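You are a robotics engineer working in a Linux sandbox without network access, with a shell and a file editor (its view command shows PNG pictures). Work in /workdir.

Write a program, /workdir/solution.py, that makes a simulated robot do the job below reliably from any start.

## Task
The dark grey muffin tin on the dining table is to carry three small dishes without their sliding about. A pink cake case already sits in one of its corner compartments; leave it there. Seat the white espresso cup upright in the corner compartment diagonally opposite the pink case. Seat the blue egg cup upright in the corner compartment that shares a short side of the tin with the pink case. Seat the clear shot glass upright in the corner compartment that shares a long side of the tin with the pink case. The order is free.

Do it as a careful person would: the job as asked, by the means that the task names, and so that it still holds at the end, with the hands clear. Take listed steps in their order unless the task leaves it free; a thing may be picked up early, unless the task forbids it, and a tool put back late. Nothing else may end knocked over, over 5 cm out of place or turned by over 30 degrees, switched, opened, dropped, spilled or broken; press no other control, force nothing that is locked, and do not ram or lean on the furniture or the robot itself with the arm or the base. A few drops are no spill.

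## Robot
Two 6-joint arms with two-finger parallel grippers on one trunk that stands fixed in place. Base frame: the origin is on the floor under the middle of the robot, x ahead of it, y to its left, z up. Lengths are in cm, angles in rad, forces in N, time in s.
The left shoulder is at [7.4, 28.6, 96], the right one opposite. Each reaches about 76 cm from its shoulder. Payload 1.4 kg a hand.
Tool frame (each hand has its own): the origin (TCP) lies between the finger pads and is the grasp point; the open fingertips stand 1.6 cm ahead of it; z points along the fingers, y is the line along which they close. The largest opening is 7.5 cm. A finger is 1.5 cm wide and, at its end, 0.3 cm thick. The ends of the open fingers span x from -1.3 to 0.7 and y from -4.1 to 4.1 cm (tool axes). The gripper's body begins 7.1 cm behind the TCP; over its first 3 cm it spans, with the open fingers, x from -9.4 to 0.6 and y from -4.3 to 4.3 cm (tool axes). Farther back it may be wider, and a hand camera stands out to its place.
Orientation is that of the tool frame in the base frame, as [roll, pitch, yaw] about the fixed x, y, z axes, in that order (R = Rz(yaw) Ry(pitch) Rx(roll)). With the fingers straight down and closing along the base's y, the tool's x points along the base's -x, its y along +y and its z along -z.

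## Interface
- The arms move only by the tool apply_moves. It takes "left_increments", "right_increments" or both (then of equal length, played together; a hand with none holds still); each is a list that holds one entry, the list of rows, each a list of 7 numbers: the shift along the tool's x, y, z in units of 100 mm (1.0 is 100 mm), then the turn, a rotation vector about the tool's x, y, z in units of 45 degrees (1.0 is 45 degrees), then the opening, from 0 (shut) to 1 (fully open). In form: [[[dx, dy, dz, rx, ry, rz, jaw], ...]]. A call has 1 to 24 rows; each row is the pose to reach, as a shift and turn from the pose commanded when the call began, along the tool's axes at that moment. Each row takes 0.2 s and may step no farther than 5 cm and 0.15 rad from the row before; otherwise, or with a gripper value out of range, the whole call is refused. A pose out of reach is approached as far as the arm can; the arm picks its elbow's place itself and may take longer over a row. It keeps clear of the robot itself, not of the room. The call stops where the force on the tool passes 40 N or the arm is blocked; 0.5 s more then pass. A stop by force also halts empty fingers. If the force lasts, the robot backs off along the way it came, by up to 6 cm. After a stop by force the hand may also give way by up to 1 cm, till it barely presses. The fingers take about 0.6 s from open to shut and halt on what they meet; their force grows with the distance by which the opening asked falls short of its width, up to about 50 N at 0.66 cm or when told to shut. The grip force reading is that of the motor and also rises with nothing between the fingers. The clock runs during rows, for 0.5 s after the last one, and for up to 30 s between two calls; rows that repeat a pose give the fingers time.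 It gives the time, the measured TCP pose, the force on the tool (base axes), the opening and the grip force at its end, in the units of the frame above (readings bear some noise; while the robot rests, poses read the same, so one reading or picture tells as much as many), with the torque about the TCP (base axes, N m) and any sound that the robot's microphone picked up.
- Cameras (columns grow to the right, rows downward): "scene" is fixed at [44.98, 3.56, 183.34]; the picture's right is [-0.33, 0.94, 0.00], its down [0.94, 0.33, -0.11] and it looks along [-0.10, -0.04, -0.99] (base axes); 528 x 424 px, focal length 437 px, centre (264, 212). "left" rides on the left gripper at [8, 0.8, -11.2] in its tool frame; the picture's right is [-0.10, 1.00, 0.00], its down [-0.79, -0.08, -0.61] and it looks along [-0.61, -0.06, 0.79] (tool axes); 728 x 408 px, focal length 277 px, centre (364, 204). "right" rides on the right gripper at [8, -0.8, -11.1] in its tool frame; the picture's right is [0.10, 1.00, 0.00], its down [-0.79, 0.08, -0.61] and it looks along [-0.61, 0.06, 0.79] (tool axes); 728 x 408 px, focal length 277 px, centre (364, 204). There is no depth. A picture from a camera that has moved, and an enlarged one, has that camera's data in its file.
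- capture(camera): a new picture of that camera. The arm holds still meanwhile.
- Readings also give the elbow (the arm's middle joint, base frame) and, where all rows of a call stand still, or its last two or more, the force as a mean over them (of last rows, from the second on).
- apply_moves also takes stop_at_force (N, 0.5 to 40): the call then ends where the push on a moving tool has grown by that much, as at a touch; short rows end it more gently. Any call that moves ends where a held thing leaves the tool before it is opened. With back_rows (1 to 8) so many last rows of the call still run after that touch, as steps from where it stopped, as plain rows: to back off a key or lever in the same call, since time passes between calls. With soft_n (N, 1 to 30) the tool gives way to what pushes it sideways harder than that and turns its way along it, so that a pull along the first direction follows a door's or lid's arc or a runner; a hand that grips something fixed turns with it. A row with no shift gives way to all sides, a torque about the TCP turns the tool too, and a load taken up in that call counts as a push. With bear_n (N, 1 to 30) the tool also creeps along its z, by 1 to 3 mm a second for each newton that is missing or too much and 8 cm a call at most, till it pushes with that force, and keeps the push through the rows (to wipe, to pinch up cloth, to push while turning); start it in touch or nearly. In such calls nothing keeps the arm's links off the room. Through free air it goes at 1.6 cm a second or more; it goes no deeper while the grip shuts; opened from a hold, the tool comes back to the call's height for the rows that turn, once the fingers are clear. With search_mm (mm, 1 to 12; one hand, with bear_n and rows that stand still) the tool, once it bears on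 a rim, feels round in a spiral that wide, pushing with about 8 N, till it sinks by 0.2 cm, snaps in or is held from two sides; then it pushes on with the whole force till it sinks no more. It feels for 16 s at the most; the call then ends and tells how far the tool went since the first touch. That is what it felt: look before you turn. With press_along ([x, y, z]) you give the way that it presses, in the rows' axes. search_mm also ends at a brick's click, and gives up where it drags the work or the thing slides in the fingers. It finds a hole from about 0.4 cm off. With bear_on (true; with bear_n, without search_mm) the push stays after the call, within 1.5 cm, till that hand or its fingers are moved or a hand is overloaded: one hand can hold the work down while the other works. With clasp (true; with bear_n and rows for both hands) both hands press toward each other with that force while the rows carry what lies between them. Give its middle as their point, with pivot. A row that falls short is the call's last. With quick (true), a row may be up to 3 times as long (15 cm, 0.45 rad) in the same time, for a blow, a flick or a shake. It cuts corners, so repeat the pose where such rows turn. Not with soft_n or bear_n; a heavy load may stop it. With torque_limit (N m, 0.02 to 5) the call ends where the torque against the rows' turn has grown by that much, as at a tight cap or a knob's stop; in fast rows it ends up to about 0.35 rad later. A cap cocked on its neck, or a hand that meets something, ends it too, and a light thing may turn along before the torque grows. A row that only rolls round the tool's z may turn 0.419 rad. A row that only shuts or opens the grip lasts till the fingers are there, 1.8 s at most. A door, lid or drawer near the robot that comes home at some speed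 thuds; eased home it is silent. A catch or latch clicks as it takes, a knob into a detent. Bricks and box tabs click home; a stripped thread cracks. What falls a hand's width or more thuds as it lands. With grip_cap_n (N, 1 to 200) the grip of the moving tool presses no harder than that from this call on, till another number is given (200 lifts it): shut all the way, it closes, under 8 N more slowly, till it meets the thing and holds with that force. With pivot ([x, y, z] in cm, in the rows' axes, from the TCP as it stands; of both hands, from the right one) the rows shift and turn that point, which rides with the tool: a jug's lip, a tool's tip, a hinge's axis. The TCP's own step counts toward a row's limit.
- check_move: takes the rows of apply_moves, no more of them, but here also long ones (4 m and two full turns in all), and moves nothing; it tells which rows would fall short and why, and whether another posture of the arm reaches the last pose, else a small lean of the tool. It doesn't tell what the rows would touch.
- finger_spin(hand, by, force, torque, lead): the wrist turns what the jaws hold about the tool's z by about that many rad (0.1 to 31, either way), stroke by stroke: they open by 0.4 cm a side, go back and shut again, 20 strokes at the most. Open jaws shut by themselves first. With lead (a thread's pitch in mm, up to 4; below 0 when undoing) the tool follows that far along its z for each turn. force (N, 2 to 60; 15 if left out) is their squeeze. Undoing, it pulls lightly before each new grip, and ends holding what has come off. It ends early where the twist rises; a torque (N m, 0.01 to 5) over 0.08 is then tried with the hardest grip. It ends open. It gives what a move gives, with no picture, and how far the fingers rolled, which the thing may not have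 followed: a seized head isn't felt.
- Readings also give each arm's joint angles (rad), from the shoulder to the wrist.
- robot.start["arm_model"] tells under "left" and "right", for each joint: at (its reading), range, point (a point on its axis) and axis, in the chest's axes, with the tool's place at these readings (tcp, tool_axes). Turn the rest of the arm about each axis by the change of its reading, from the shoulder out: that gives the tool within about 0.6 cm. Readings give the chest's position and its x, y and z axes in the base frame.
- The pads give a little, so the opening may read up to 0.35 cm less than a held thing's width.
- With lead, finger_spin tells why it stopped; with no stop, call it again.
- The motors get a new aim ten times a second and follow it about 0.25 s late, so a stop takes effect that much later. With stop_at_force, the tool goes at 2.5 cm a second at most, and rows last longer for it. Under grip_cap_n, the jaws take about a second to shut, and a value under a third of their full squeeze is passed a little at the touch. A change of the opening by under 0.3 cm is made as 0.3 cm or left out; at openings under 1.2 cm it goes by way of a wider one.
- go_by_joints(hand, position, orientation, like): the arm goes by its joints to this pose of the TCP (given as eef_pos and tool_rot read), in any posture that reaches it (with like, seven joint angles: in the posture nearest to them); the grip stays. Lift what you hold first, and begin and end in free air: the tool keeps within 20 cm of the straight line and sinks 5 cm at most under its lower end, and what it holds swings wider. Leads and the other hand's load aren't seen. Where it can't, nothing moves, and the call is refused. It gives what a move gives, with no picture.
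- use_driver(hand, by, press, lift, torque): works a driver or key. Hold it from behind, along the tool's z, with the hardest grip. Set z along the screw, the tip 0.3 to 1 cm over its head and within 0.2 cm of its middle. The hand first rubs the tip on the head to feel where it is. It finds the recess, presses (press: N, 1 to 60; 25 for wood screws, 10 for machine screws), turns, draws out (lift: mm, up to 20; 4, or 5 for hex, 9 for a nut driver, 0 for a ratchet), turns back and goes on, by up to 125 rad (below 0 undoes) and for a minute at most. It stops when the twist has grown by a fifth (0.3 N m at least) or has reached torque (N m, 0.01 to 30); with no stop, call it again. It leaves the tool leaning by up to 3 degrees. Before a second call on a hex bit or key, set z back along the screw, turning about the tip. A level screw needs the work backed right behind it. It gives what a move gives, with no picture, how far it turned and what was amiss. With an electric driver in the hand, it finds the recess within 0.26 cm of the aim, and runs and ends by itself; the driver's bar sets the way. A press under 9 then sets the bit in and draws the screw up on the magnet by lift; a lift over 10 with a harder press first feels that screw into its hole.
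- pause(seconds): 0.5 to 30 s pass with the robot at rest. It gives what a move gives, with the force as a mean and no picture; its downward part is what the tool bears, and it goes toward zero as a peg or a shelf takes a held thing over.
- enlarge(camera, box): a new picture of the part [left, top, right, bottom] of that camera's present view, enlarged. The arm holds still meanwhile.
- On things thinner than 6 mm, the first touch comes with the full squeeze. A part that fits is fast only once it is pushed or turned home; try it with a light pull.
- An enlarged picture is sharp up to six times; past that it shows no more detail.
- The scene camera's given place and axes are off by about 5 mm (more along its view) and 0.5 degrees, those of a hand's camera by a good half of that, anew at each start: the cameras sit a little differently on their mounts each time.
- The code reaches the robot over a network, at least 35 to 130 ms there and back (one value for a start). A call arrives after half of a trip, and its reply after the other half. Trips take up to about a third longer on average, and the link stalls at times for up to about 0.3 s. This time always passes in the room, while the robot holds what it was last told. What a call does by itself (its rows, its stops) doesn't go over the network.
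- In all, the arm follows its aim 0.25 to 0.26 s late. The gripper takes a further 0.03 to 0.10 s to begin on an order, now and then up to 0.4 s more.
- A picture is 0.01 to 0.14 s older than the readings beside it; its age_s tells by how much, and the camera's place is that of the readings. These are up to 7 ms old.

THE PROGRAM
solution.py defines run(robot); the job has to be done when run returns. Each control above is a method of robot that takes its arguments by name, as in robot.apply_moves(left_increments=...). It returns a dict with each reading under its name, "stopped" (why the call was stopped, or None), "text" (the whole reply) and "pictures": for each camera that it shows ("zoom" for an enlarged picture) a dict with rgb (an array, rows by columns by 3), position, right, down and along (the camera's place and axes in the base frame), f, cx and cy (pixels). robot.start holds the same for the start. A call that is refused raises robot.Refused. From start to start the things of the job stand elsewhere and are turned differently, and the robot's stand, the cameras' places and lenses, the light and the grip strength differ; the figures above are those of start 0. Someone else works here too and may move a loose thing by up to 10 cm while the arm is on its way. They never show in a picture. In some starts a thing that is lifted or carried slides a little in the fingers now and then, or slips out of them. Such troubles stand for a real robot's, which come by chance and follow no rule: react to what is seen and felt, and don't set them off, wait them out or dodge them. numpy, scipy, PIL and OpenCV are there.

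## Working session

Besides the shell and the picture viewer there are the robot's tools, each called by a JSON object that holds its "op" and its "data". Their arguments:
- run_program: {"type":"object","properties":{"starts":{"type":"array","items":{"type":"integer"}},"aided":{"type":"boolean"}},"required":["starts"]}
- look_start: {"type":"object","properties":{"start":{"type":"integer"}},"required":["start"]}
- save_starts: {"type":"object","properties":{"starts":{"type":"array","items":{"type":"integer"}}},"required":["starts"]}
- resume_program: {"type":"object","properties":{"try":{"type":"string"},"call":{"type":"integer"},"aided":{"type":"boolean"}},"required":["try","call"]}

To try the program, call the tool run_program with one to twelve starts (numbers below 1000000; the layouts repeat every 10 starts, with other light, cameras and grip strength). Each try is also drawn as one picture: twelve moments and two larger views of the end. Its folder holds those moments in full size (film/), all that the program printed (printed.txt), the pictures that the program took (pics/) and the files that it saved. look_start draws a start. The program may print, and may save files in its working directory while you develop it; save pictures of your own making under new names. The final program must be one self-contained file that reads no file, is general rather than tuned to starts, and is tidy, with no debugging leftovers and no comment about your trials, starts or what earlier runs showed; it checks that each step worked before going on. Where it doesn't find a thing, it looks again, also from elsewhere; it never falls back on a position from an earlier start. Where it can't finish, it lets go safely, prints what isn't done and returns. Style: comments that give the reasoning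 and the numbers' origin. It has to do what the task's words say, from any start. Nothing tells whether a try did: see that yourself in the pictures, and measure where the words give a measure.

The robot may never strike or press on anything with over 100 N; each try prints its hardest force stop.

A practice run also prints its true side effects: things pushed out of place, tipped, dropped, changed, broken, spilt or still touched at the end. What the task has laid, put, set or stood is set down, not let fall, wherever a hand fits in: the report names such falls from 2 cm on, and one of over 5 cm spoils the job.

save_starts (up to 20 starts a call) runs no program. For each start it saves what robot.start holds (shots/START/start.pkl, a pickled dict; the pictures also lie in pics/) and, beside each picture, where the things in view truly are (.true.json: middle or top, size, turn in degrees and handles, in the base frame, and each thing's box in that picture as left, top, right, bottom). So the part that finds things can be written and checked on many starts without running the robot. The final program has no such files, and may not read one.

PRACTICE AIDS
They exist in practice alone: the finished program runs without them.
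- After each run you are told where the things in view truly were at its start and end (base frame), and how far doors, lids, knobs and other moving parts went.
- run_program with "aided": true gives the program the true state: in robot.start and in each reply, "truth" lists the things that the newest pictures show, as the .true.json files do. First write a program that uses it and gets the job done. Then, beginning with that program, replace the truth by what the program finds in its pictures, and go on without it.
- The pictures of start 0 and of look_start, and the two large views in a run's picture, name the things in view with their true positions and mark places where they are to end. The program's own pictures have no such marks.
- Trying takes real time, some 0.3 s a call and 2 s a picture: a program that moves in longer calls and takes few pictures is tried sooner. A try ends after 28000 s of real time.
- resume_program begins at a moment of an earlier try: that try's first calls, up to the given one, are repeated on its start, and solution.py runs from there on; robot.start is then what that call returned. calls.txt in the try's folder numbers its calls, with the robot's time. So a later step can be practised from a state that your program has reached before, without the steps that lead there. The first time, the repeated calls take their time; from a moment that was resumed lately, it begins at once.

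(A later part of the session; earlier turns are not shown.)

```bash
cd /workdir; cat dev/parts/30_scene* dev/parts/35_room*
```

```text
# ---------------------------------------------------------------------------- finding things

GRID_STEP = 0.3     # about a pixel of the overhead camera
# All of the table that the arms can reach.
GRID = grid(np.arange(20, 85, GRID_STEP), np.arange(-62, 62, GRID_STEP))
PLACES = GRID.reshape(-1, 2)

# The ways that a dish can rest on the table, and evenly spread ways for it to lie in or on the
# tin (a golden-angle spiral; neighbours are about 14 degrees apart).
LYING_AXES = np.sin(LYING_TILT) * heading(np.arange(0, 360, 10) * DEG) + np.cos(LYING_TILT) * UP
TABLE_AXES = np.vstack([UP, -UP, LYING_AXES])
ANY_AXES = np.array([np.sqrt(1 - z * z) * heading(2.39996 * k) + z * UP
                     for k, z in enumerate(np.linspace(1, -1, 200))])

# The evidence for a dish's pose is the number of its outline's points that lie on an edge, less
# the share that may do so by chance; so a long outline beats a short one that fits as well.
CHANCE = 0.35
SURE, LIKELY = 35, 15


def enlarge(robot, camera, view, point, half):
    """An enlarged picture of `half` cm round a point, or None if that is out of view.

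    It takes over the corrected camera pose of `view`, a picture from the same place."""
    middle, reach = view.project(point), half * view.scale(point)
    low, high = np.maximum(middle - reach, 0), np.minimum(middle + reach, view.size - 1)
    if reach < 0 or (high - low).min() < max(20, reach):
        return None
    reply = robot.enlarge(camera=camera, box=[float(x) for x in (*low, *high)])
    zoom = View(reply["pictures"]["zoom"])
    zoom.place, zoom.axes = view.place, view.axes
    return zoom


def circle_map(view, radius, z):
    """For each grid place, how well a level circle there lies on edges of the picture."""
    centres = at_height(GRID, z)
    points, tangents = ring(radius, 24)
    normals = view.normals(points + centres.mean((0, 1)), tangents)
    return np.mean([view.support(centres + p, n, 1.3) for p, n in zip(points, normals)], 0)


def pink_share(view, tin):
    """Share of the case's well that is pink: red beats green there by over 55 % (0.45 in
    logarithms), and on nothing else in the room by over 35 %."""
    inside = np.concatenate([ring(r, 16)[0] for r in (1.0, 1.8, 2.6)])
    seen = view.colour(inside + tin.well(CASE.well))
    return np.mean(seen[:, 0] - seen[:, 1] > 0.45)


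def find_tin(view):
    """The tin in an overhead picture, from its lattice of twelve circles and the pink case.
    None if it is not seen.

    The tin's size in the picture also tells how high the camera truly is; view is set right.
    """
    circles = circle_map(view, WELL_RADIUS, TIN_TOP_Z).astype(np.float32)
    sides = heading(np.arange(0, 180, 3)[:, None] * DEG + (0, np.pi / 2))
    lattices = np.array([
        sum(cv2.warpAffine(circles, np.array([[1, 0, -dy], [0, 1, -dx]]), circles.shape[::-1])
            for dx, dy, _ in (WELL_PITCH * WELLS) @ axes / GRID_STEP).ravel()
        for axes in sides])
    found = []
    # A lattice also fits one pitch aside, so the three best are tried with the tin's outline.
    for index in spaced(PLACES, np.argsort(-lattices.max(0)), 4.0, 3):
        tin = Tin(at_height(PLACES[index], TIN_TOP_Z), sides[lattices[:, index].argmax()])
        contour = joined([tin.rims(WELLS), tin.outline()])
        found.append((tin, fit_contour(view, lambda _eye: contour, tin.centre,
                                       (1e-4, 1e-4, 0.02, 0.4, 0.4, 1.5), (2, 1.3), 600)))
    tin, fit = max(found, key=lambda entry: entry[1].score)
    if fit.score < 0.4:
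        return None
    view.place = view.place - fit.motion[5] * UP
    centre, axes = at_height(fit.apply(tin.centre), TIN_TOP_Z), tin.axes @ fit.rotation.T
    tin = max((Tin(centre, at_height(axes, 0) * [[a], [b]]) for a in (1, -1) for b in (1, -1)),
              key=lambda flip: pink_share(view, flip))
    return tin if pink_share(view, tin) > 0.4 else None


def has_its_colour(view, pose):
    """Whether the picture shows the dish's colour inside its outline.

    In logarithms, blue less red is over 0.5 on the egg cup and within 0.25 of nothing on white
    or clear things, whatever the camera's cast. On fruit and on the case it is far below."""
    inside = pose.middle + 0.9 * (pose.hull() - pose.middle)
    seen = view.colour(inside[view.shows(inside)])
    if len(seen) < 6:
        return False
    blueness = seen[:, 2] - seen[:, 0]
    has_its_colour.q = np.round(np.percentile(blueness, (10, 50, 80)), 2) #DBG
    if pose.dish is EGG_CUP:
        return np.percentile(blueness, 80) > 0.35
    return -0.3 < np.median(blueness) < 0.35


def fit_dish(view, pose, tilt, shift, tin=None, pivot=None, tries=3000):
    """The dish's pose near an expected one, and the evidence for it. `tilt` (about the pivot, or
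    else the rim) and `shift` tell how far off that expectation may be."""
    if view is None:
        return pose, 0.0

    def contour(eye):
        points, tangents = pose.contour(eye)
        shown = slice(None) if tin is None else ~tin.hides(points, view.place)
        return points[shown], tangents[shown]

    widest = float(np.clip(np.rint(0.2 * view.scale(pose.rim)), 3, 8))      # 2 mm, in pixels
    blurs = sorted((widest, widest, 0.6 * widest, 3, 2, 2, 1.3), reverse=True)
    spread = np.append(np.broadcast_to(tilt, 3), np.broadcast_to(shift, 3))
    fit = fit_contour(view, contour, pose.rim if pivot is None else pivot, spread, blurs, tries)
    found = pose.moved(fit)
    evidence = (fit.score - CHANCE) * fit.count if has_its_colour(view, found) else 0.0
    log(f"   fit {pose.dish.name} E{evidence:.0f} {fit.score:.2f} n{fit.count} col {getattr(has_its_colour, 'q', 0)} at {np.round(found.middle, 2)} moved {np.round(fit.motion[3:], 1)} tilt {found.tilt / DEG:.0f} hd {np.arctan2(found.axis[1], found.axis[0]) / DEG:.0f}") #DBG
    if evidence > 10 or tries > 1500: show(pose.dish.name + " E%.0f" % evidence, view, found.contour(view.place)[0]) #DBG
    return found, evidence


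def best_of(found):
    """The best of some (pose, score) pairs."""
    return max(found, key=lambda pair: pair[1])


def standing_guesses(view, tin, dish):
    """Places on the table where an overhead picture shows a ring like the dish's rim."""
    z = TABLE_Z + dish.height
    scores = (circle_map(view, dish.radius, z) + circle_map(view, dish.bore, z)).ravel()
    scores[tin.distance(at_height(PLACES, 0)) < 1] = -np.inf
    poses = [Pose.standing(dish, PLACES[k]) for k in spaced(PLACES, np.argsort(-scores), 2.0, 6)]
    return [pose for pose in poses if has_its_colour(view, pose)]


def changed_places(view, earlier):
    """Places where two overhead pictures differ by a patch of a dish's size, the most first."""
    if view.rgb is earlier.rgb:
        return []
    change = view.log - earlier.log
    change -= cv2.GaussianBlur(change, (0, 0), 3)       # drops soft shadows
    amount = cv2.GaussianBlur(np.abs(change).mean(2), (0, 0), 2 * view.scale(TABLE_Z * UP))
    places = at_height(PLACES, TIN_TOP_Z + 1)
    amount = view.pick(amount * view.free, view.project(places))
    order = np.argsort(-amount)
    log("   changes", np.median(amount[amount > 0]), [(np.round(places[k, :2]).tolist(), round(float(amount[k] / np.median(amount[amount > 0])), 1)) for k in spaced(places, order, 5.0, 12)]) #DBG
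    return places[spaced(places, order[amount[order] > 1.5 * np.median(amount[amount > 0])], 6.0, 5)]


def any_guesses(view, tin, dish, centre, reach, apart):
    """Poses in which the dish might stand or lie within `reach` of a place, the best first.

    Each way of resting is tried at each place of a fine grid. The answers differ from each
    other by `apart` cm at the rim or the foot."""
    steps = np.arange(-reach, reach + 0.01, 0.35)
    places = at_height(grid(steps, steps).reshape(-1, 2), 0) + centre
    blur = float(max(1.3, np.rint(0.17 * view.scale(places.mean(0)))))
    beside = tin.distance(places)
    found = []
    for axes, where in ((TABLE_AXES, places[beside > 1.5]), (ANY_AXES, places[beside < 3.0])):
        if not len(where):
            continue
        poses = [Pose.around(dish, where.mean(0), axis) for axis in axes]
        if axes is TABLE_AXES:
            poses = [pose.on_table() for pose in poses]
        shifts = where - where.mean(0)
        scores = []
        for pose in poses:
            points, tangents = (part[::2] for part in pose.contour(view.place))
            normals = view.normals(points, tangents)
            scores.append((view.support(points + shifts[:, None], normals, blur) - 0.2).sum(1))
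        scores = np.array(scores)
        pairs = [*enumerate(scores.argmax(1)), *zip(scores.argmax(0), range(len(where)))]
        found += [(scores[k, n], poses[k].shifted(shifts[n])) for k, n in pairs]
    ends = np.array([np.append(pose.rim, pose.foot) for _, pose in found])
    best = spaced(ends, np.argsort([-score for score, _ in found]), apart, 12)
    return [found[k][1] for k in best if has_its_colour(view, found[k][1])]


def identify(view, tin, guess, reach=1.5):
    """The best fitting pose of a dish near a guess, however it lies, and its score."""
    if view is None:
        return guess, 0.0
    guesses = any_guesses(view, tin, guess.dish, guess.middle, reach, 1.5)[:6]
    return best_of([(guess, 0.0), *(fit_dish(view, pose, 6 * DEG, 0.5, tin, tries=1500) for pose in guesses)])


# ------------------------------------------------------------------------ what is on the table

CLUTTER_TOP_Z = TABLE_Z + 13    # one picture tells no height, so take that of a fruit bowl


class Room:
    """The tin, the dishes and the rest of the table, as of one overhead picture."""

    def __init__(self, overhead, tin):
        self.overhead, self.tin = overhead, tin
        self.poses = {CASE: tin.seat(CASE)}
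        self.to_clutter = self.to_rough = None      # distances in the picture, in cm

    def others(self, dish):
        return [pose for pose in self.poses.values() if pose.dish is not dish]

    def is_seated(self, pose):
        """Whether a dish stands upright in its own well, whose floor leaves it 0.8 cm of play."""
        off = pose.foot - self.tin.seat(pose.dish).foot
        return pose.tilt < 5 * DEG and norm(off[:2]) < 1.3 and abs(off[2]) < 0.5

    def dropped(self, pose, way=-UP):
        """A pose slid along a downward line to where the dish meets the table or the tin."""
        shifts = np.arange(-4, 12, 0.1)[:, None] * way / -way[2]
        # Shrunk by a tenth, a dish that is seen a little askew does not catch in its well.
        points = pose.middle + 0.9 * (pose.hull() - pose.middle) + shifts[:, None]
        sunk = ((points[..., 2] < TABLE_Z) | (self.tin.clearance(points) < 0)).any(1)
        return pose.shifted(shifts[max(sunk.argmax() - 2, 0)])

    def settled(self, pose):
        """A pose made exact, if it is near to one in which the dish rests on the table."""
        tilt = min((0, LYING_TILT, np.pi), key=lambda rest: abs(rest - pose.tilt))
        if (self.tin.distance(pose.middle) < 1 or abs(tilt - pose.tilt) > 8 * DEG
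                or abs(pose.bottom - TABLE_Z) > 1.2):
            return pose
        axis = np.sin(tilt) * unit(at_height(pose.axis, 0)) + np.cos(tilt) * UP
        return Pose(pose.dish, pose.rim, axis).on_table()

    def blank(self, view, dish):
        """A copy of a view without the edges of the tin and of the other dishes."""
        if view is None:
            return None
        view = view.copy()
        for index in WELLS:
            view.hide_line(self.tin.rims([index])[0], 0.2)
        view.hide_line(self.tin.corners(), 0.2)
        for pose in self.others(dish):
            view.hide(pose.hull(), 3)
        return view

    def clearance(self, points, dish):
        """Distance from the table, the tin and the dishes other than this one."""
        return np.min([points[..., 2] - TABLE_Z, self.tin.clearance(points),
                       *(pose.clearance(points) for pose in self.others(dish))], 0)

    def map_clutter(self):
        """Mark what else is on the table: strong edges that belong to nothing known."""
        view, corners = self.overhead.copy(), self.tin.corners()
        # Only the table behind the tin's front is certain to be table.
        front = corners[:, 0].min() + 3
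        view.hide(at_height(grid((-100, front), (-150, 150)).reshape(-1, 2), TABLE_Z), 0)
        known = view.free == 0
        view.hide(np.vstack([corners, at_height(corners, TABLE_Z)]), 5)
        for pose in self.poses.values():
            view.hide(pose.hull(), 7)
        slope = np.sqrt(sum((cv2.Sobel(view.log, -1, *order) / 8) ** 2
                            for order in ((1, 0), (0, 1))).max(2))
        # Wires and fruit change by over 11 % a pixel, the hem of a cloth and shadows by less.
        clutter = (slope > 0.11) & (view.free > 0)
        # The floor beside the table is less than 60 % as light as its top; shadows are lighter.
        light = view.log.mean(2)
        beside = np.abs(self.tin.distance(at_height(PLACES, 0)) - 6) < 2
        samples = at_height(PLACES[beside & (PLACES[:, 0] > front)], TABLE_Z)
        dark = (light < np.median(view.pick(light, view.project(samples))) - 0.5) & (view.free > 0)
        self.to_clutter, self.to_rough = (
            cv2.distanceTransform(np.uint8(~mask), cv2.DIST_L2, 5) / view.scale(self.tin.centre)
            for mask in (clutter, clutter | dark | known))
        show_map(self) #DBG

    def clutter_clearance(self, points):
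        aside = self.overhead.pick(self.to_clutter, self.overhead.project(points))
        return np.maximum(aside, points[..., 2] - CLUTTER_TOP_Z)

    def free_spots(self, dish, base):
        """Bare places on the table within an arm's easy reach, near to the dish's seat."""
        places = at_height(PLACES, TABLE_Z)
        bare = self.overhead.pick(self.to_rough, self.overhead.project(places))
        space = np.min([bare + 2, self.tin.distance(places),
                        *(pose.clearance(places + UP) for pose in self.others(dish))], 0)
        # The hand can lean every way only at about 40 cm from the arm's base.
        cost = (np.abs(norm((places - base)[:, :2]) - 40) + 1.5 * np.maximum(11 - space, 0)
                + 0.1 * norm(places - self.tin.well(dish.well)))
        order = np.argsort(cost)
        return places[spaced(places, order[(space[order] > 6) & (cost[order] < 25)], 8.0, 2)]
```

```bash
cd /workdir; cat dev/parts/40_arm* dev/parts/45_plan*
```

```text
# ------------------------------------------------------------------------------------ the arms

JOINTS = [0, 1, 3, 4, 5, 6]     # the third of the seven readings is no joint
# How far each joint stays behind its command after a slow move, either way (measured).
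FRICTION = np.array([0.0038, 0.0105, 0.0090, 0.0070, 0.0062, 0.0055])
GRIP_N = 20         # some twenty times a dish's weight, and far from harming china or glass
TRAVEL, CARRY, CREEP = 2.7, 1.3, 0.7        # mean cm a row
TURN_CM = 33        # a row may go 5 cm or 0.15 rad, so a radian counts as this many cm

# The hand as balls (x, y, z, radius in the tool frame), from overhead pictures of it. A finger
# is a flat wedge with a heel that stands far out; its y counts from its gripping face.
FINGER_BALLS = np.array([
    (-0.35, 0.15, 1.4, 0.2), (0.35, 0.15, 1.4, 0.2), (-1.1, 0.2, 0.5, 0.25), (0.4, 0.25, 0.2, 0.3),
    (-1.9, 0.25, -0.4, 0.3), (0.3, 0.35, -1.2, 0.4), (-3.0, 0.35, -1.5, 0.45),
    (-4.3, 0.5, -2.7, 0.6), (0.1, 0.6, -2.8, 0.7), (-6.3, 0.9, -4.4, 1.0), (-8.7, 1.1, -5.2, 1.1),
    (-3.0, 1.1, -5.0, 1.2), (-0.3, 1.1, -5.2, 1.2)])
BODY_BALLS = np.array([
    (-8.0, 0, -7.5, 2.0), (-1.0, 0, -7.0, 1.8), (-4.5, 0, -8.0, 3.2), (-4.5, 0, -12.0, 3.4),
    (-4.5, 0, -16.6, 4.8), (2.0, 0, -12.0, 0.8), (5.0, 0, -12.0, 0.8), (8.0, 0, -12.0, 2.0)])


def hand_balls(gap):
    """Middles and radii of the hand's balls. The radii include a margin that grows with the
    distance from the fingertips, as the camera watches only those."""
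    finger = FINGER_BALLS + (0, gap / 2, 0, 0)
    balls = np.vstack([finger, finger * (1, -1, 1, 1), BODY_BALLS])
    return balls[:, :3], balls[:, 3] + 0.1 + 0.05 * norm((balls[:, :3] - FINGERTIP)[:, ::2])


def least_squares(matrix, wanted):
    """Solves one or many linear systems, slightly damped for where they are singular."""
    square = inverted(matrix) @ matrix + 1e-4 * np.eye(matrix.shape[-1])
    return np.linalg.solve(square, inverted(matrix) @ wanted[..., None])[..., 0]


def tool_axes(yaw, lean):
    """Fingers down, then leaned outward by `lean` toward the heading `yaw`."""
    return turn(yaw * UP) @ turn((0, -lean, 0)) @ np.diag([-1.0, 1.0, -1.0])


class Arm:
    """One arm. `tcp` and `axes` are the hand's pose as best known: the readings, corrected by
    what its camera has seen. Goals are given in the same terms."""

    def __init__(self, robot, side):
        self.robot, self.side = robot, side
        start, model = robot.start, robot.start["arm_model"][side]
        chest, chest_axes = np.array(start["chest position"]), np.array(start["chest axes"])
        self.joint_points = np.array(model["point"])[JOINTS] @ chest_axes + chest
        self.joint_axes = unit(np.array(model["axis"])[JOINTS] @ chest_axes)
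        self.model_joints = np.array(model["at"])[JOINTS]
        self.model_pose = (np.array(model["tcp"]) @ chest_axes + chest,
                           turn(rotvec_of((np.array(model["tool_axes"]) @ chest_axes).T)))
        self.low, self.high = (np.array(model["range"])[JOINTS] + (0.03, -0.03)).T
        self.low[2] = 0.45      # the elbow is straight at 0.24
        self.base = self.joint_points[0]

        self.offset, self.twist = np.zeros(3), np.eye(3)    # what the readings are off by
        self.aligned = False                                # whether those have been measured
        self.friction, self.sag = FRICTION, np.zeros(6)     # each joint's lag
        self.jaw = 1.0
        self.held = None                                    # a dish's pose in the tool frame
        self.take_readings(start)
        self.command = self.reading

        view = View(start["pictures"][side])
        self.camera_place = (view.place - self.tcp) @ self.axes     # as given (tool frame)
        self.camera_axes = self.axes.T @ view.axes
        self.camera_shift, self.camera_score = np.zeros(3), 0.0     # as found from the fingers

    # -- state

    def take_readings(self, reply):
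        rotation = Rotation.from_euler("xyz", reply[self.side + "_tool_rot"]).as_matrix()
        self.reading = np.array(reply[self.side + "_eef_pos"], float), rotation
        self.gap = reply[self.side + "_finger_gap"]

    @property
    def tcp(self):
        return self.reading[0] + self.offset

    @property
    def axes(self):
        return self.reading[1] @ self.twist

    @property
    def load(self):
        """Where the held dish is in the room."""
        return self.held.in_room(self.tcp, self.axes)

    def grips(self, dish):
        """Whether the gap fits the dish. It tapers by up to 0.6 cm, and the pads give 0.35."""
        return -1.1 < self.gap - 2 * dish.radius < 0.5

    def bearing(self, point):
        return np.arctan2(point[..., 1] - self.base[1], point[..., 0] - self.base[0])

    # -- kinematics, for one pose or for many at once

    def forward(self, joints):
        """The place and axes that the readings give at these joint angles, and the Jacobian."""
        rotation, shift, lines = np.eye(3), np.zeros(3), []
        for point, axis, angle in zip(self.joint_points, self.joint_axes,
                                      (joints - self.model_joints).T):
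            point, axis = rotation @ point + shift, rotation @ axis
            lines.append((point, axis))
            step = turn(axis * angle[..., None])
            rotation, shift = step @ rotation, rotated(step, shift - point) + point
        tcp = rotation @ self.model_pose[0] + shift
        columns = [np.concatenate(np.broadcast_arrays(np.cross(axis, tcp - point), axis), -1)
                   for point, axis in lines]
        return tcp, rotation @ self.model_pose[1], np.stack(columns, -1)

    def inverse(self, tcp, axes):
        """Joint angles (elbow up) that give these readings. Where a joint is at its end, the
        hand keeps to the place and leans instead; NaN if even that does not do."""
        joints = np.zeros(tcp.shape[:-1] + (6,)) + (0.0, 0.6, 1.7, 0.7, np.pi / 2, 0.0)
        joints[..., 0] = self.bearing(tcp)
        roll = joints[..., 0] - np.arctan2(-axes[..., 0, 1], axes[..., 1, 1])
        joints[..., 5] = np.clip((roll + np.pi) % (2 * np.pi) - np.pi, self.low[5], self.high[5])
        for _ in range(14):
            at, at_axes, jacobian = self.forward(joints)
            error = np.concatenate([tcp - at, rotvec_of(axes @ inverted(at_axes))], -1)
            step = least_squares(jacobian, error)
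            stuck = np.where(step < 0, joints <= self.low, joints >= self.high)
            step = least_squares(jacobian * ~stuck[..., None, :], error)
            step /= np.maximum(1, np.abs(step).max(-1, keepdims=True) / 0.4)
            joints = np.clip(joints + step, self.low, self.high)
        near = (norm(error[..., :3]) < 0.1) & (norm(error[..., 3:]) < 0.4)
        return np.where(near[..., None], joints, np.nan)

    def joints_for(self, tcp, axes):
        return self.inverse(tcp - self.offset, axes @ self.twist.T)

    def pose_at(self, joints):
        tcp, axes, _ = self.forward(joints)
        return tcp + self.offset, axes @ self.twist

    def leeway(self, joints):
        """How far the tightest joint is from its end."""
        return np.minimum(joints - self.low, self.high - joints).min(-1)

    # -- moving

    def play(self, rows):
        """Play rows; a call that ends early is a trouble."""
        reply = self.robot.apply_moves(**{self.side + "_increments": [rows]}, grip_cap_n=GRIP_N)
        self.take_readings(reply)
        if reply["stopped"] or "out of reach" in reply["text"]:
            self.command = self.reading
            raise Trouble(reply["stopped"] or "the arm falls short")

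    def send(self, path, pace):
        """Command a smooth move through some joint angles. Rows that are worked out from joint
        angles cannot be out of reach."""
        path = np.vstack([self.inverse(*self.command), path])
        if np.isnan(path).any():
            raise Trouble("a pose is out of reach")
        path = np.linspace(path[:-1], path[1:], 10, axis=1).reshape(-1, 6)
        places, rotations, _ = self.forward(path)
        swings = norm(rotvec_of(inverted(rotations[:-1]) @ rotations[1:]))
        steps = np.maximum(norm(np.diff(places, axis=0)), TURN_CM * swings)
        marks = np.append(0, np.cumsum(steps + 1e-6))
        # A call has up to 24 rows. It eases in and out, so its top speed is 1.57 times the mean.
        calls = int(np.ceil(marks[-1] / pace / 22))
        count = int(np.ceil(marks[-1] / pace / calls)) + 2
        ease = (1 - np.cos(np.linspace(0, np.pi, count + 1)[1:])) / 2
        for call in range(calls):
            at = (call + ease) / calls * marks[-1]
            joints = np.stack([np.interp(at, marks, column) for column in path.T], 1)
            place, rotation, _ = self.forward(joints)
            start, axes = self.command
            self.play(np.column_stack([(place - start) @ axes / 10,
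                                       rotvec_of(axes.T @ rotation) / (np.pi / 4),
                                       np.full(count, self.jaw)]).tolist())
            self.command = place[-1], rotation[-1]

    def move(self, tcp, axes, pace=TRAVEL, within=None, via=()):
        """Go to a pose, directly or `via` others. With `within` (cm), correct until the
        readings are that near to it.

        Friction holds each joint back by a fixed angle, 6 mm at the tool in all, so the command
        leads the goal by that angle in the direction that the joint has to turn.
        """
        goal = self.joints_for(tcp, axes)
        via = [self.joints_for(*pose) + self.sag for pose in via]
        for _ in range(3):
            before, commanded = self.inverse(*self.reading), self.inverse(*self.command)
            way = np.sign(goal - before) * (np.abs(goal - before) > 0.0015)
            lead = np.where(way != 0, self.sag + way * self.friction, commanded - before)
            self.send(np.clip([*via, goal + lead], self.low, self.high), pace)
            miss = norm(self.tcp - tcp)
            log(f"   move {self.side} {np.round(tcp, 1)} miss {np.round(self.tcp - tcp, 2)} gap {self.gap}") #DBG
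            log_joints(self, before, goal, goal + lead, within) #DBG
            if within is None:
                return
            if miss > 1.5:
                raise Trouble("the arm is held up")
            # What a joint falls short by is mostly sag, which changes with posture and load.
            short = np.nan_to_num(goal - self.inverse(*self.reading))
            self.sag = np.clip(self.sag + 0.7 * (way != 0) * short, -0.02, 0.02)
            self.friction = np.clip(self.friction + 0.2 * way * short, FRICTION / 3, 1.5 * FRICTION)
            if miss < within:
                return
            via, pace = [], CREEP

    def relax(self):
        """Take back the push on whatever the hand has met."""
        self.send(self.inverse(*self.reading) + self.sag, CREEP)

    def set_gap(self, gap):
        self.jaw = float(np.clip(gap / FULL_GAP, 0, 1))
        self.play([[0.0] * 6 + [self.jaw]] * 3)

    # -- seeing

    def find_fingers(self, view):
        """Learn where the camera sits on the hand from the open fingers' outline. The picture
        with the clearest outline counts, as the dark fingers are faint in front of the tin."""
        view.place, view.axes = self.camera_place, self.camera_axes     # in the tool frame
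        fit = fit_contour(view, finger_contour, FINGERTIP, (1e-4,) * 3 + (0.3,) * 3,
                          (3, 2, 1.3, 1.3), 2000)
        log(f"   fingers {fit.score:.2f} {np.round(-fit.motion[3:], 2)}") #DBG
        if fit.score > max(self.camera_score, 0.5):
            self.camera_shift, self.camera_score = -fit.motion[3:], fit.score

    def pose_camera(self, view):
        """Give a view its camera's corrected pose."""
        view.place = self.tcp + self.axes @ (self.camera_place + self.camera_shift)
        view.axes = self.axes @ self.camera_axes

    def hide_hand(self, view):
        root = [(0.9, 7.2, -5.6), (0.9, 3.75, -5.6), (-6.5, 3.75, -5.2)]
        finger = np.vstack([FINGER_OUTLINE, root]) - (0, (FULL_GAP - self.gap) / 2, 0)
        palm = np.array([(x, y, z) for x in (-9.4, 0.6) for y in (-6, 6) for z in (-5.6, -9)])
        for points in (finger, finger * (1, -1, 1), palm):
            view.hide(points @ self.axes.T + self.tcp, int(view.f / 90))

    def look(self):
        view = View(self.robot.capture(camera=self.side)["pictures"][self.side])
        # The picture brings the newest readings along, in the form of its camera's pose.
        rotation = view.axes @ self.camera_axes.T
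        self.reading = view.place - rotation @ self.camera_place, rotation
        if self.gap > FULL_GAP - 0.1 and self.camera_score < 0.9:
            self.find_fingers(view)
        self.pose_camera(view)
        self.hide_hand(view)
        return view

    def look_closely(self, view, pose):
        """An enlarged picture of a dish that is expected at `pose`."""
        zoom = enlarge(self.robot, self.side, view, pose.middle, 5.5)
        if zoom is not None:
            self.hide_hand(zoom)
        return zoom

    def align(self, view, tin, poses):
        """Correct the hand's pose, and the view's, by the wells that the view shows.
        Returns whether they fit, or None if too little of them is in view."""
        clear = view.copy()
        for pose in poses:
            clear.hide(pose.hull(), 4)
        rims = tin.rims([index for index in WELLS if index != CASE.well])
        if clear.shows(rims[0]).sum() < (35 if self.aligned else 100):     # 28 to a well
            return None
        # At first the hand is off by up to 6 degrees and the overhead camera by up to 2 cm.
        # After that the angles change little with posture, and the place by up to 1 cm.
        if self.aligned:
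            spread, blurs = np.repeat([0.6 * DEG, 0.5], 3), (5, 3, 3, 2, 2, 1.3)
        else:
            spread, blurs = np.repeat([3.0 * DEG, 1.2], 3), (8, 8, 5, 5, 3, 3, 2, 2, 1.3)
        fit = fit_contour(clear, lambda _eye: rims, self.tcp, spread, blurs)
        log(f"   align {self.side} {fit.score:.2f} n{fit.count} rot {np.round(fit.motion[:3] / DEG, 1)} shift {np.round(fit.motion[3:], 2)}") #DBG
        show("tin", clear, fit.apply(rims[0])) #DBG
        if fit.score < 0.6:     # a true fit scores 0.8 to 0.95
            return False
        tcp, axes = fit.undo(self.tcp), fit.rotation.T @ self.axes
        self.offset, self.twist = tcp - self.reading[0], self.reading[1].T @ axes
        self.aligned = True
        self.pose_camera(view)
        return True


# ------------------------------------------------------------------------------------ planning

ROLLS = np.arange(0, 360, 15) * DEG
PITCHES = np.arange(-180, 180, 5) * DEG
# Kinds of grip: how far below the rim the pads sit, how far the fingertips reach beyond the
# dish's axis, and a cost. The first is the firmest; the short ones fit into a well.
BITES = ((0.4, 1.25, 0.0), (1.0, 1.25, 0.1), (1.6, 1.25, 0.2), (2.6, 1.25, 0.6),
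         (0.5, 0.75, 1.2), (1.7, 0.75, 1.2))
LEAST_SLACK, SLACK = 0.4, 0.75      # between each open finger and the dish
APPROACH = 6.0                      # straight run of the hand along its fingers
CLUTTER_COST = 100.0                # more than any sum of other costs


@dataclass
class Hold:
    """A pose of the hand that has a dish between its fingers."""
    cost: float
    arm: Arm
    grip: Pose          # the dish in the tool frame
    tcp: np.ndarray
    axes: np.ndarray
    gap: float          # as wide as the fingers may open there

    def fitted_to(self, pose):
        """The hand's place and axes for the same grip, if the dish is at `pose`."""
        axes = turn_onto(self.axes @ self.grip.axis, pose.axis) @ self.axes
        return pose.rim - axes @ self.grip.rim, axes


class Planner:
    """Chooses how to grip a dish and where to put it.

    The fingers always close across the dish. A grip is then the fingers' angle to its axis and
    their place along it, and the hand is still free to roll round that axis. One grip has to
    serve at both ends of a move. If none leads to the seat, the dish is stood on the table
    first, and if even that is impossible it is laid down in a handier direction.
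    """

    def __init__(self, room, arms, dish):
        self.room, self.arms, self.dish = room, arms, dish
        axes = -np.stack([np.sin(PITCHES), 0 * PITCHES, np.cos(PITCHES)], 1)
        self.grips = [Pose(dish, FINGERTIP - beyond * UP + depth * axis, axis)
                      for depth, beyond, _ in BITES for axis in axes]
        # Looking along a dish's axis, the camera cannot tell how it is tilted.
        end_on = np.abs(axes @ unit(arms[0].camera_place)) > np.cos(25 * DEG)
        self.grip_costs = np.concatenate([cost + 3 * end_on for _, _, cost in BITES])
        self._holds, self._stages = {}, [[(room.tin.seat(dish), 0.0)]]

    def holds(self, arm, pose, grips):
        """For each grip, the best way for an arm to hold the dish at `pose`. The cost of one
        that hits something or is out of reach is infinite."""
        frames = inverted(np.array([grip.frame() for grip in grips]))
        axes = (pose.frame() @ turn(ROLLS[:, None] * UP) @ frames[:, None]).reshape(-1, 3, 3)
        tcps = pose.rim - rotated(axes, np.repeat([grip.rim for grip in grips], len(ROLLS), 0))
        costs, spare = np.full(len(axes), np.inf), np.zeros(len(axes))
        lean = angle_between(axes[:, :, 2], -UP)
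        keep = np.flatnonzero((lean < 65 * DEG) & (norm(tcps - arm.base) < 76))
        middles, radii = hand_balls(2 * (self.dish.radius + LEAST_SLACK))
        spare[keep] = np.inf
        for back in (0, 1.5, 3.5, APPROACH):
            balls = tcps[keep, None] + (middles - back * UP) @ inverted(axes[keep])
            room = (self.room.clearance(balls, self.dish) - radii).min(1)
            spare[keep] = np.minimum(spare[keep], room)
            keep = keep[room > 0]
        if len(keep):
            tcp, rotation = tcps[keep], axes[keep]
            joints = arm.joints_for(tcp, rotation)
            easy = arm.leeway(joints) > 0.1
            for away in (4 * UP, -APPROACH * rotation[:, :, 2]):
                easy &= arm.leeway(arm.joints_for(tcp + away, rotation)) > 0
            balls = tcp[:, None] + middles @ inverted(rotation)
            cluttered = (self.room.clutter_clearance(balls) < radii + 1).any(1)
            # Each term is 1 where it begins to be awkward: a leaning hand, a slanted grip, a
            # rolled wrist, a stretched elbow and a tight place.
            cost = ((lean[keep] / (45 * DEG)) ** 2 + (rotation[:, 2, 1] / np.sin(25 * DEG)) ** 2
                    + (joints[:, 5] / (100 * DEG)) ** 2
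                    + (np.maximum(1.3 - joints[:, 2], 0) / 0.6) ** 2
                    + (np.maximum(0.6 - spare[keep], 0) / 0.6) ** 2 + CLUTTER_COST * cluttered)
            costs[keep[easy]] = cost[easy]
        gaps = 2 * (self.dish.radius + np.clip(LEAST_SLACK + spare, LEAST_SLACK, SLACK))
        best = costs.reshape(len(grips), -1).argmin(1) + len(ROLLS) * np.arange(len(grips))
        return [Hold(costs[k], arm, grip, tcps[k], axes[k], gaps[k])
                for k, grip in zip(best, grips)]

    def all_holds(self, arm, pose):
        if (arm, pose) not in self._holds:
            self._holds[arm, pose] = self.holds(arm, pose, self.grips)
        return self._holds[arm, pose]

    def link(self, start, goal):
        """The cost of the cheapest move from one pose to another, and its hold at the start."""
        best = np.inf, None
        # A long way from the dish's middle, the grip has to bear a torque when the dish lies.
        lever = max(np.sin(start.tilt), np.sin(goal.tilt)) * np.array(
            [norm(grip.middle - FINGERTIP + UP) for grip in self.grips])
        for arm in self.arms:
            picks = self.all_holds(arm, start)
            costs = self.grip_costs + (lever / 2.5) ** 2 + [hold.cost for hold in picks]
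            if np.isfinite(costs).any():
                costs += [hold.cost for hold in self.all_holds(arm, goal)]
            if costs.min() < best[0]:
                best = costs.min(), picks[costs.argmin()]
        return best

    def stage(self, steps):
        """Poses that are this many moves from the seat, each with the cost of those moves."""
        while len(self._stages) <= steps:
            later = [entry for stage in self._stages for entry in stage]
            axes = [UP] if len(self._stages) == 1 else LYING_AXES[::3]
            poses = [Pose.around(self.dish, spot, axis).on_table() for axis in axes
                     for arm in self.arms for spot in self.room.free_spots(self.dish, arm.base)]
            costs = [min(self.link(pose, goal)[0] + rest for goal, rest in later) for pose in poses]
            self._stages.append([entry for entry in zip(poses, costs) if np.isfinite(entry[1])])
        return self._stages[steps]

    def best_move(self, offer):
        """The goal and the hold of the move that leaves the fewest more to do. offer(goal)
        gives the cost and the hold for going there."""
        best = np.inf, None, None
        for steps in range(3):
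            for goal, rest in self.stage(steps):
                cost, hold = offer(goal)
                if cost + rest < best[0]:
                    best = cost + rest, goal, hold
            if best[0] < CLUTTER_COST:
                break
        if best[1] is None:
            raise Trouble(f"no way to move the {self.dish.name} is within reach")
        log(f"   PLAN stage {steps} cost {best[0]:.1f} goal {np.round(best[1].middle, 1)} tilt {best[1].tilt / DEG:.0f} {best[2].arm.side} grip {np.round(best[2].grip.rim, 1)} pitch {np.arctan2(*-best[2].grip.axis[::2]) / DEG:.0f} z {np.round(best[2].axes[:, 2], 2)} y {np.round(best[2].axes[:, 1], 2)} gap {best[2].gap:.1f}") #DBG
        return best[1:]

    def pick(self, pose):
        """The hold with which to pick the dish up."""
        if not any(np.isfinite(hold.cost) for arm in self.arms
                   for hold in self.all_holds(arm, pose)):
            raise Trouble(f"the fingers cannot get at the {self.dish.name}")
        return self.best_move(lambda goal: self.link(pose, goal))[1]

    def put(self, arm):
        """Where to put the dish as it now sits in the hand, and the hold there. Set down with
        a tilt of up to 8 degrees it rights itself, which helps where room is short."""
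        tilts = np.array([0, -4, 4, -8, 8]) * DEG
        grips = [Pose.around(self.dish, arm.held.middle, turn((0, tilt, 0)) @ arm.held.axis)
                 for tilt in tilts]

        def offer(goal):
            holds = self.holds(arm, goal, grips)
            costs = (tilts / (3 * DEG)) ** 2 + [hold.cost for hold in holds]
            return costs.min(), holds[costs.argmin()]

        return self.best_move(offer)


def route(room, arm, tcp, axes):
    """Poses on the way to a goal, raised just enough to clear everything; so the first may
    lie above the hand, and the last above the goal.

    The joints turn evenly, as that stays within reach however far the hand has to turn. A dish
    is carried low, to keep its fall short if it slips."""
    joints = np.linspace(arm.joints_for(arm.tcp, arm.axes), arm.joints_for(tcp, axes), 30)
    if np.isnan(joints).any():
        raise Trouble("a pose is out of reach")
    places, rotations = arm.pose_at(joints)
    middles, radii = hand_balls(arm.gap)
    held = arm.held
    if held is not None:
        hull = held.hull()
        middles, radii = np.vstack([middles, hull]), np.append(radii, np.full(len(hull), 0.4))
    radii = radii + (2.5 if held is None else 1.0)      # a moving hand strays from its path
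    balls = places[:, None] + middles @ inverted(rotations)
    lowest = (balls[..., 2] - radii).min(1)
    for level in TABLE_Z + np.arange(0.05, 20, 0.2):
        lift = (np.maximum(np.linspace(*lowest[[0, -1]], len(lowest)), level) - lowest)[:, None]
        lifted = balls + lift[..., None] * UP
        clear = room.clearance(lifted, held and held.dish)
        if held is None:
            clear = np.minimum(clear, room.clutter_clearance(lifted))
        if (clear > radii).all():
            break
    return list(zip(places + lift * UP, rotations))
```

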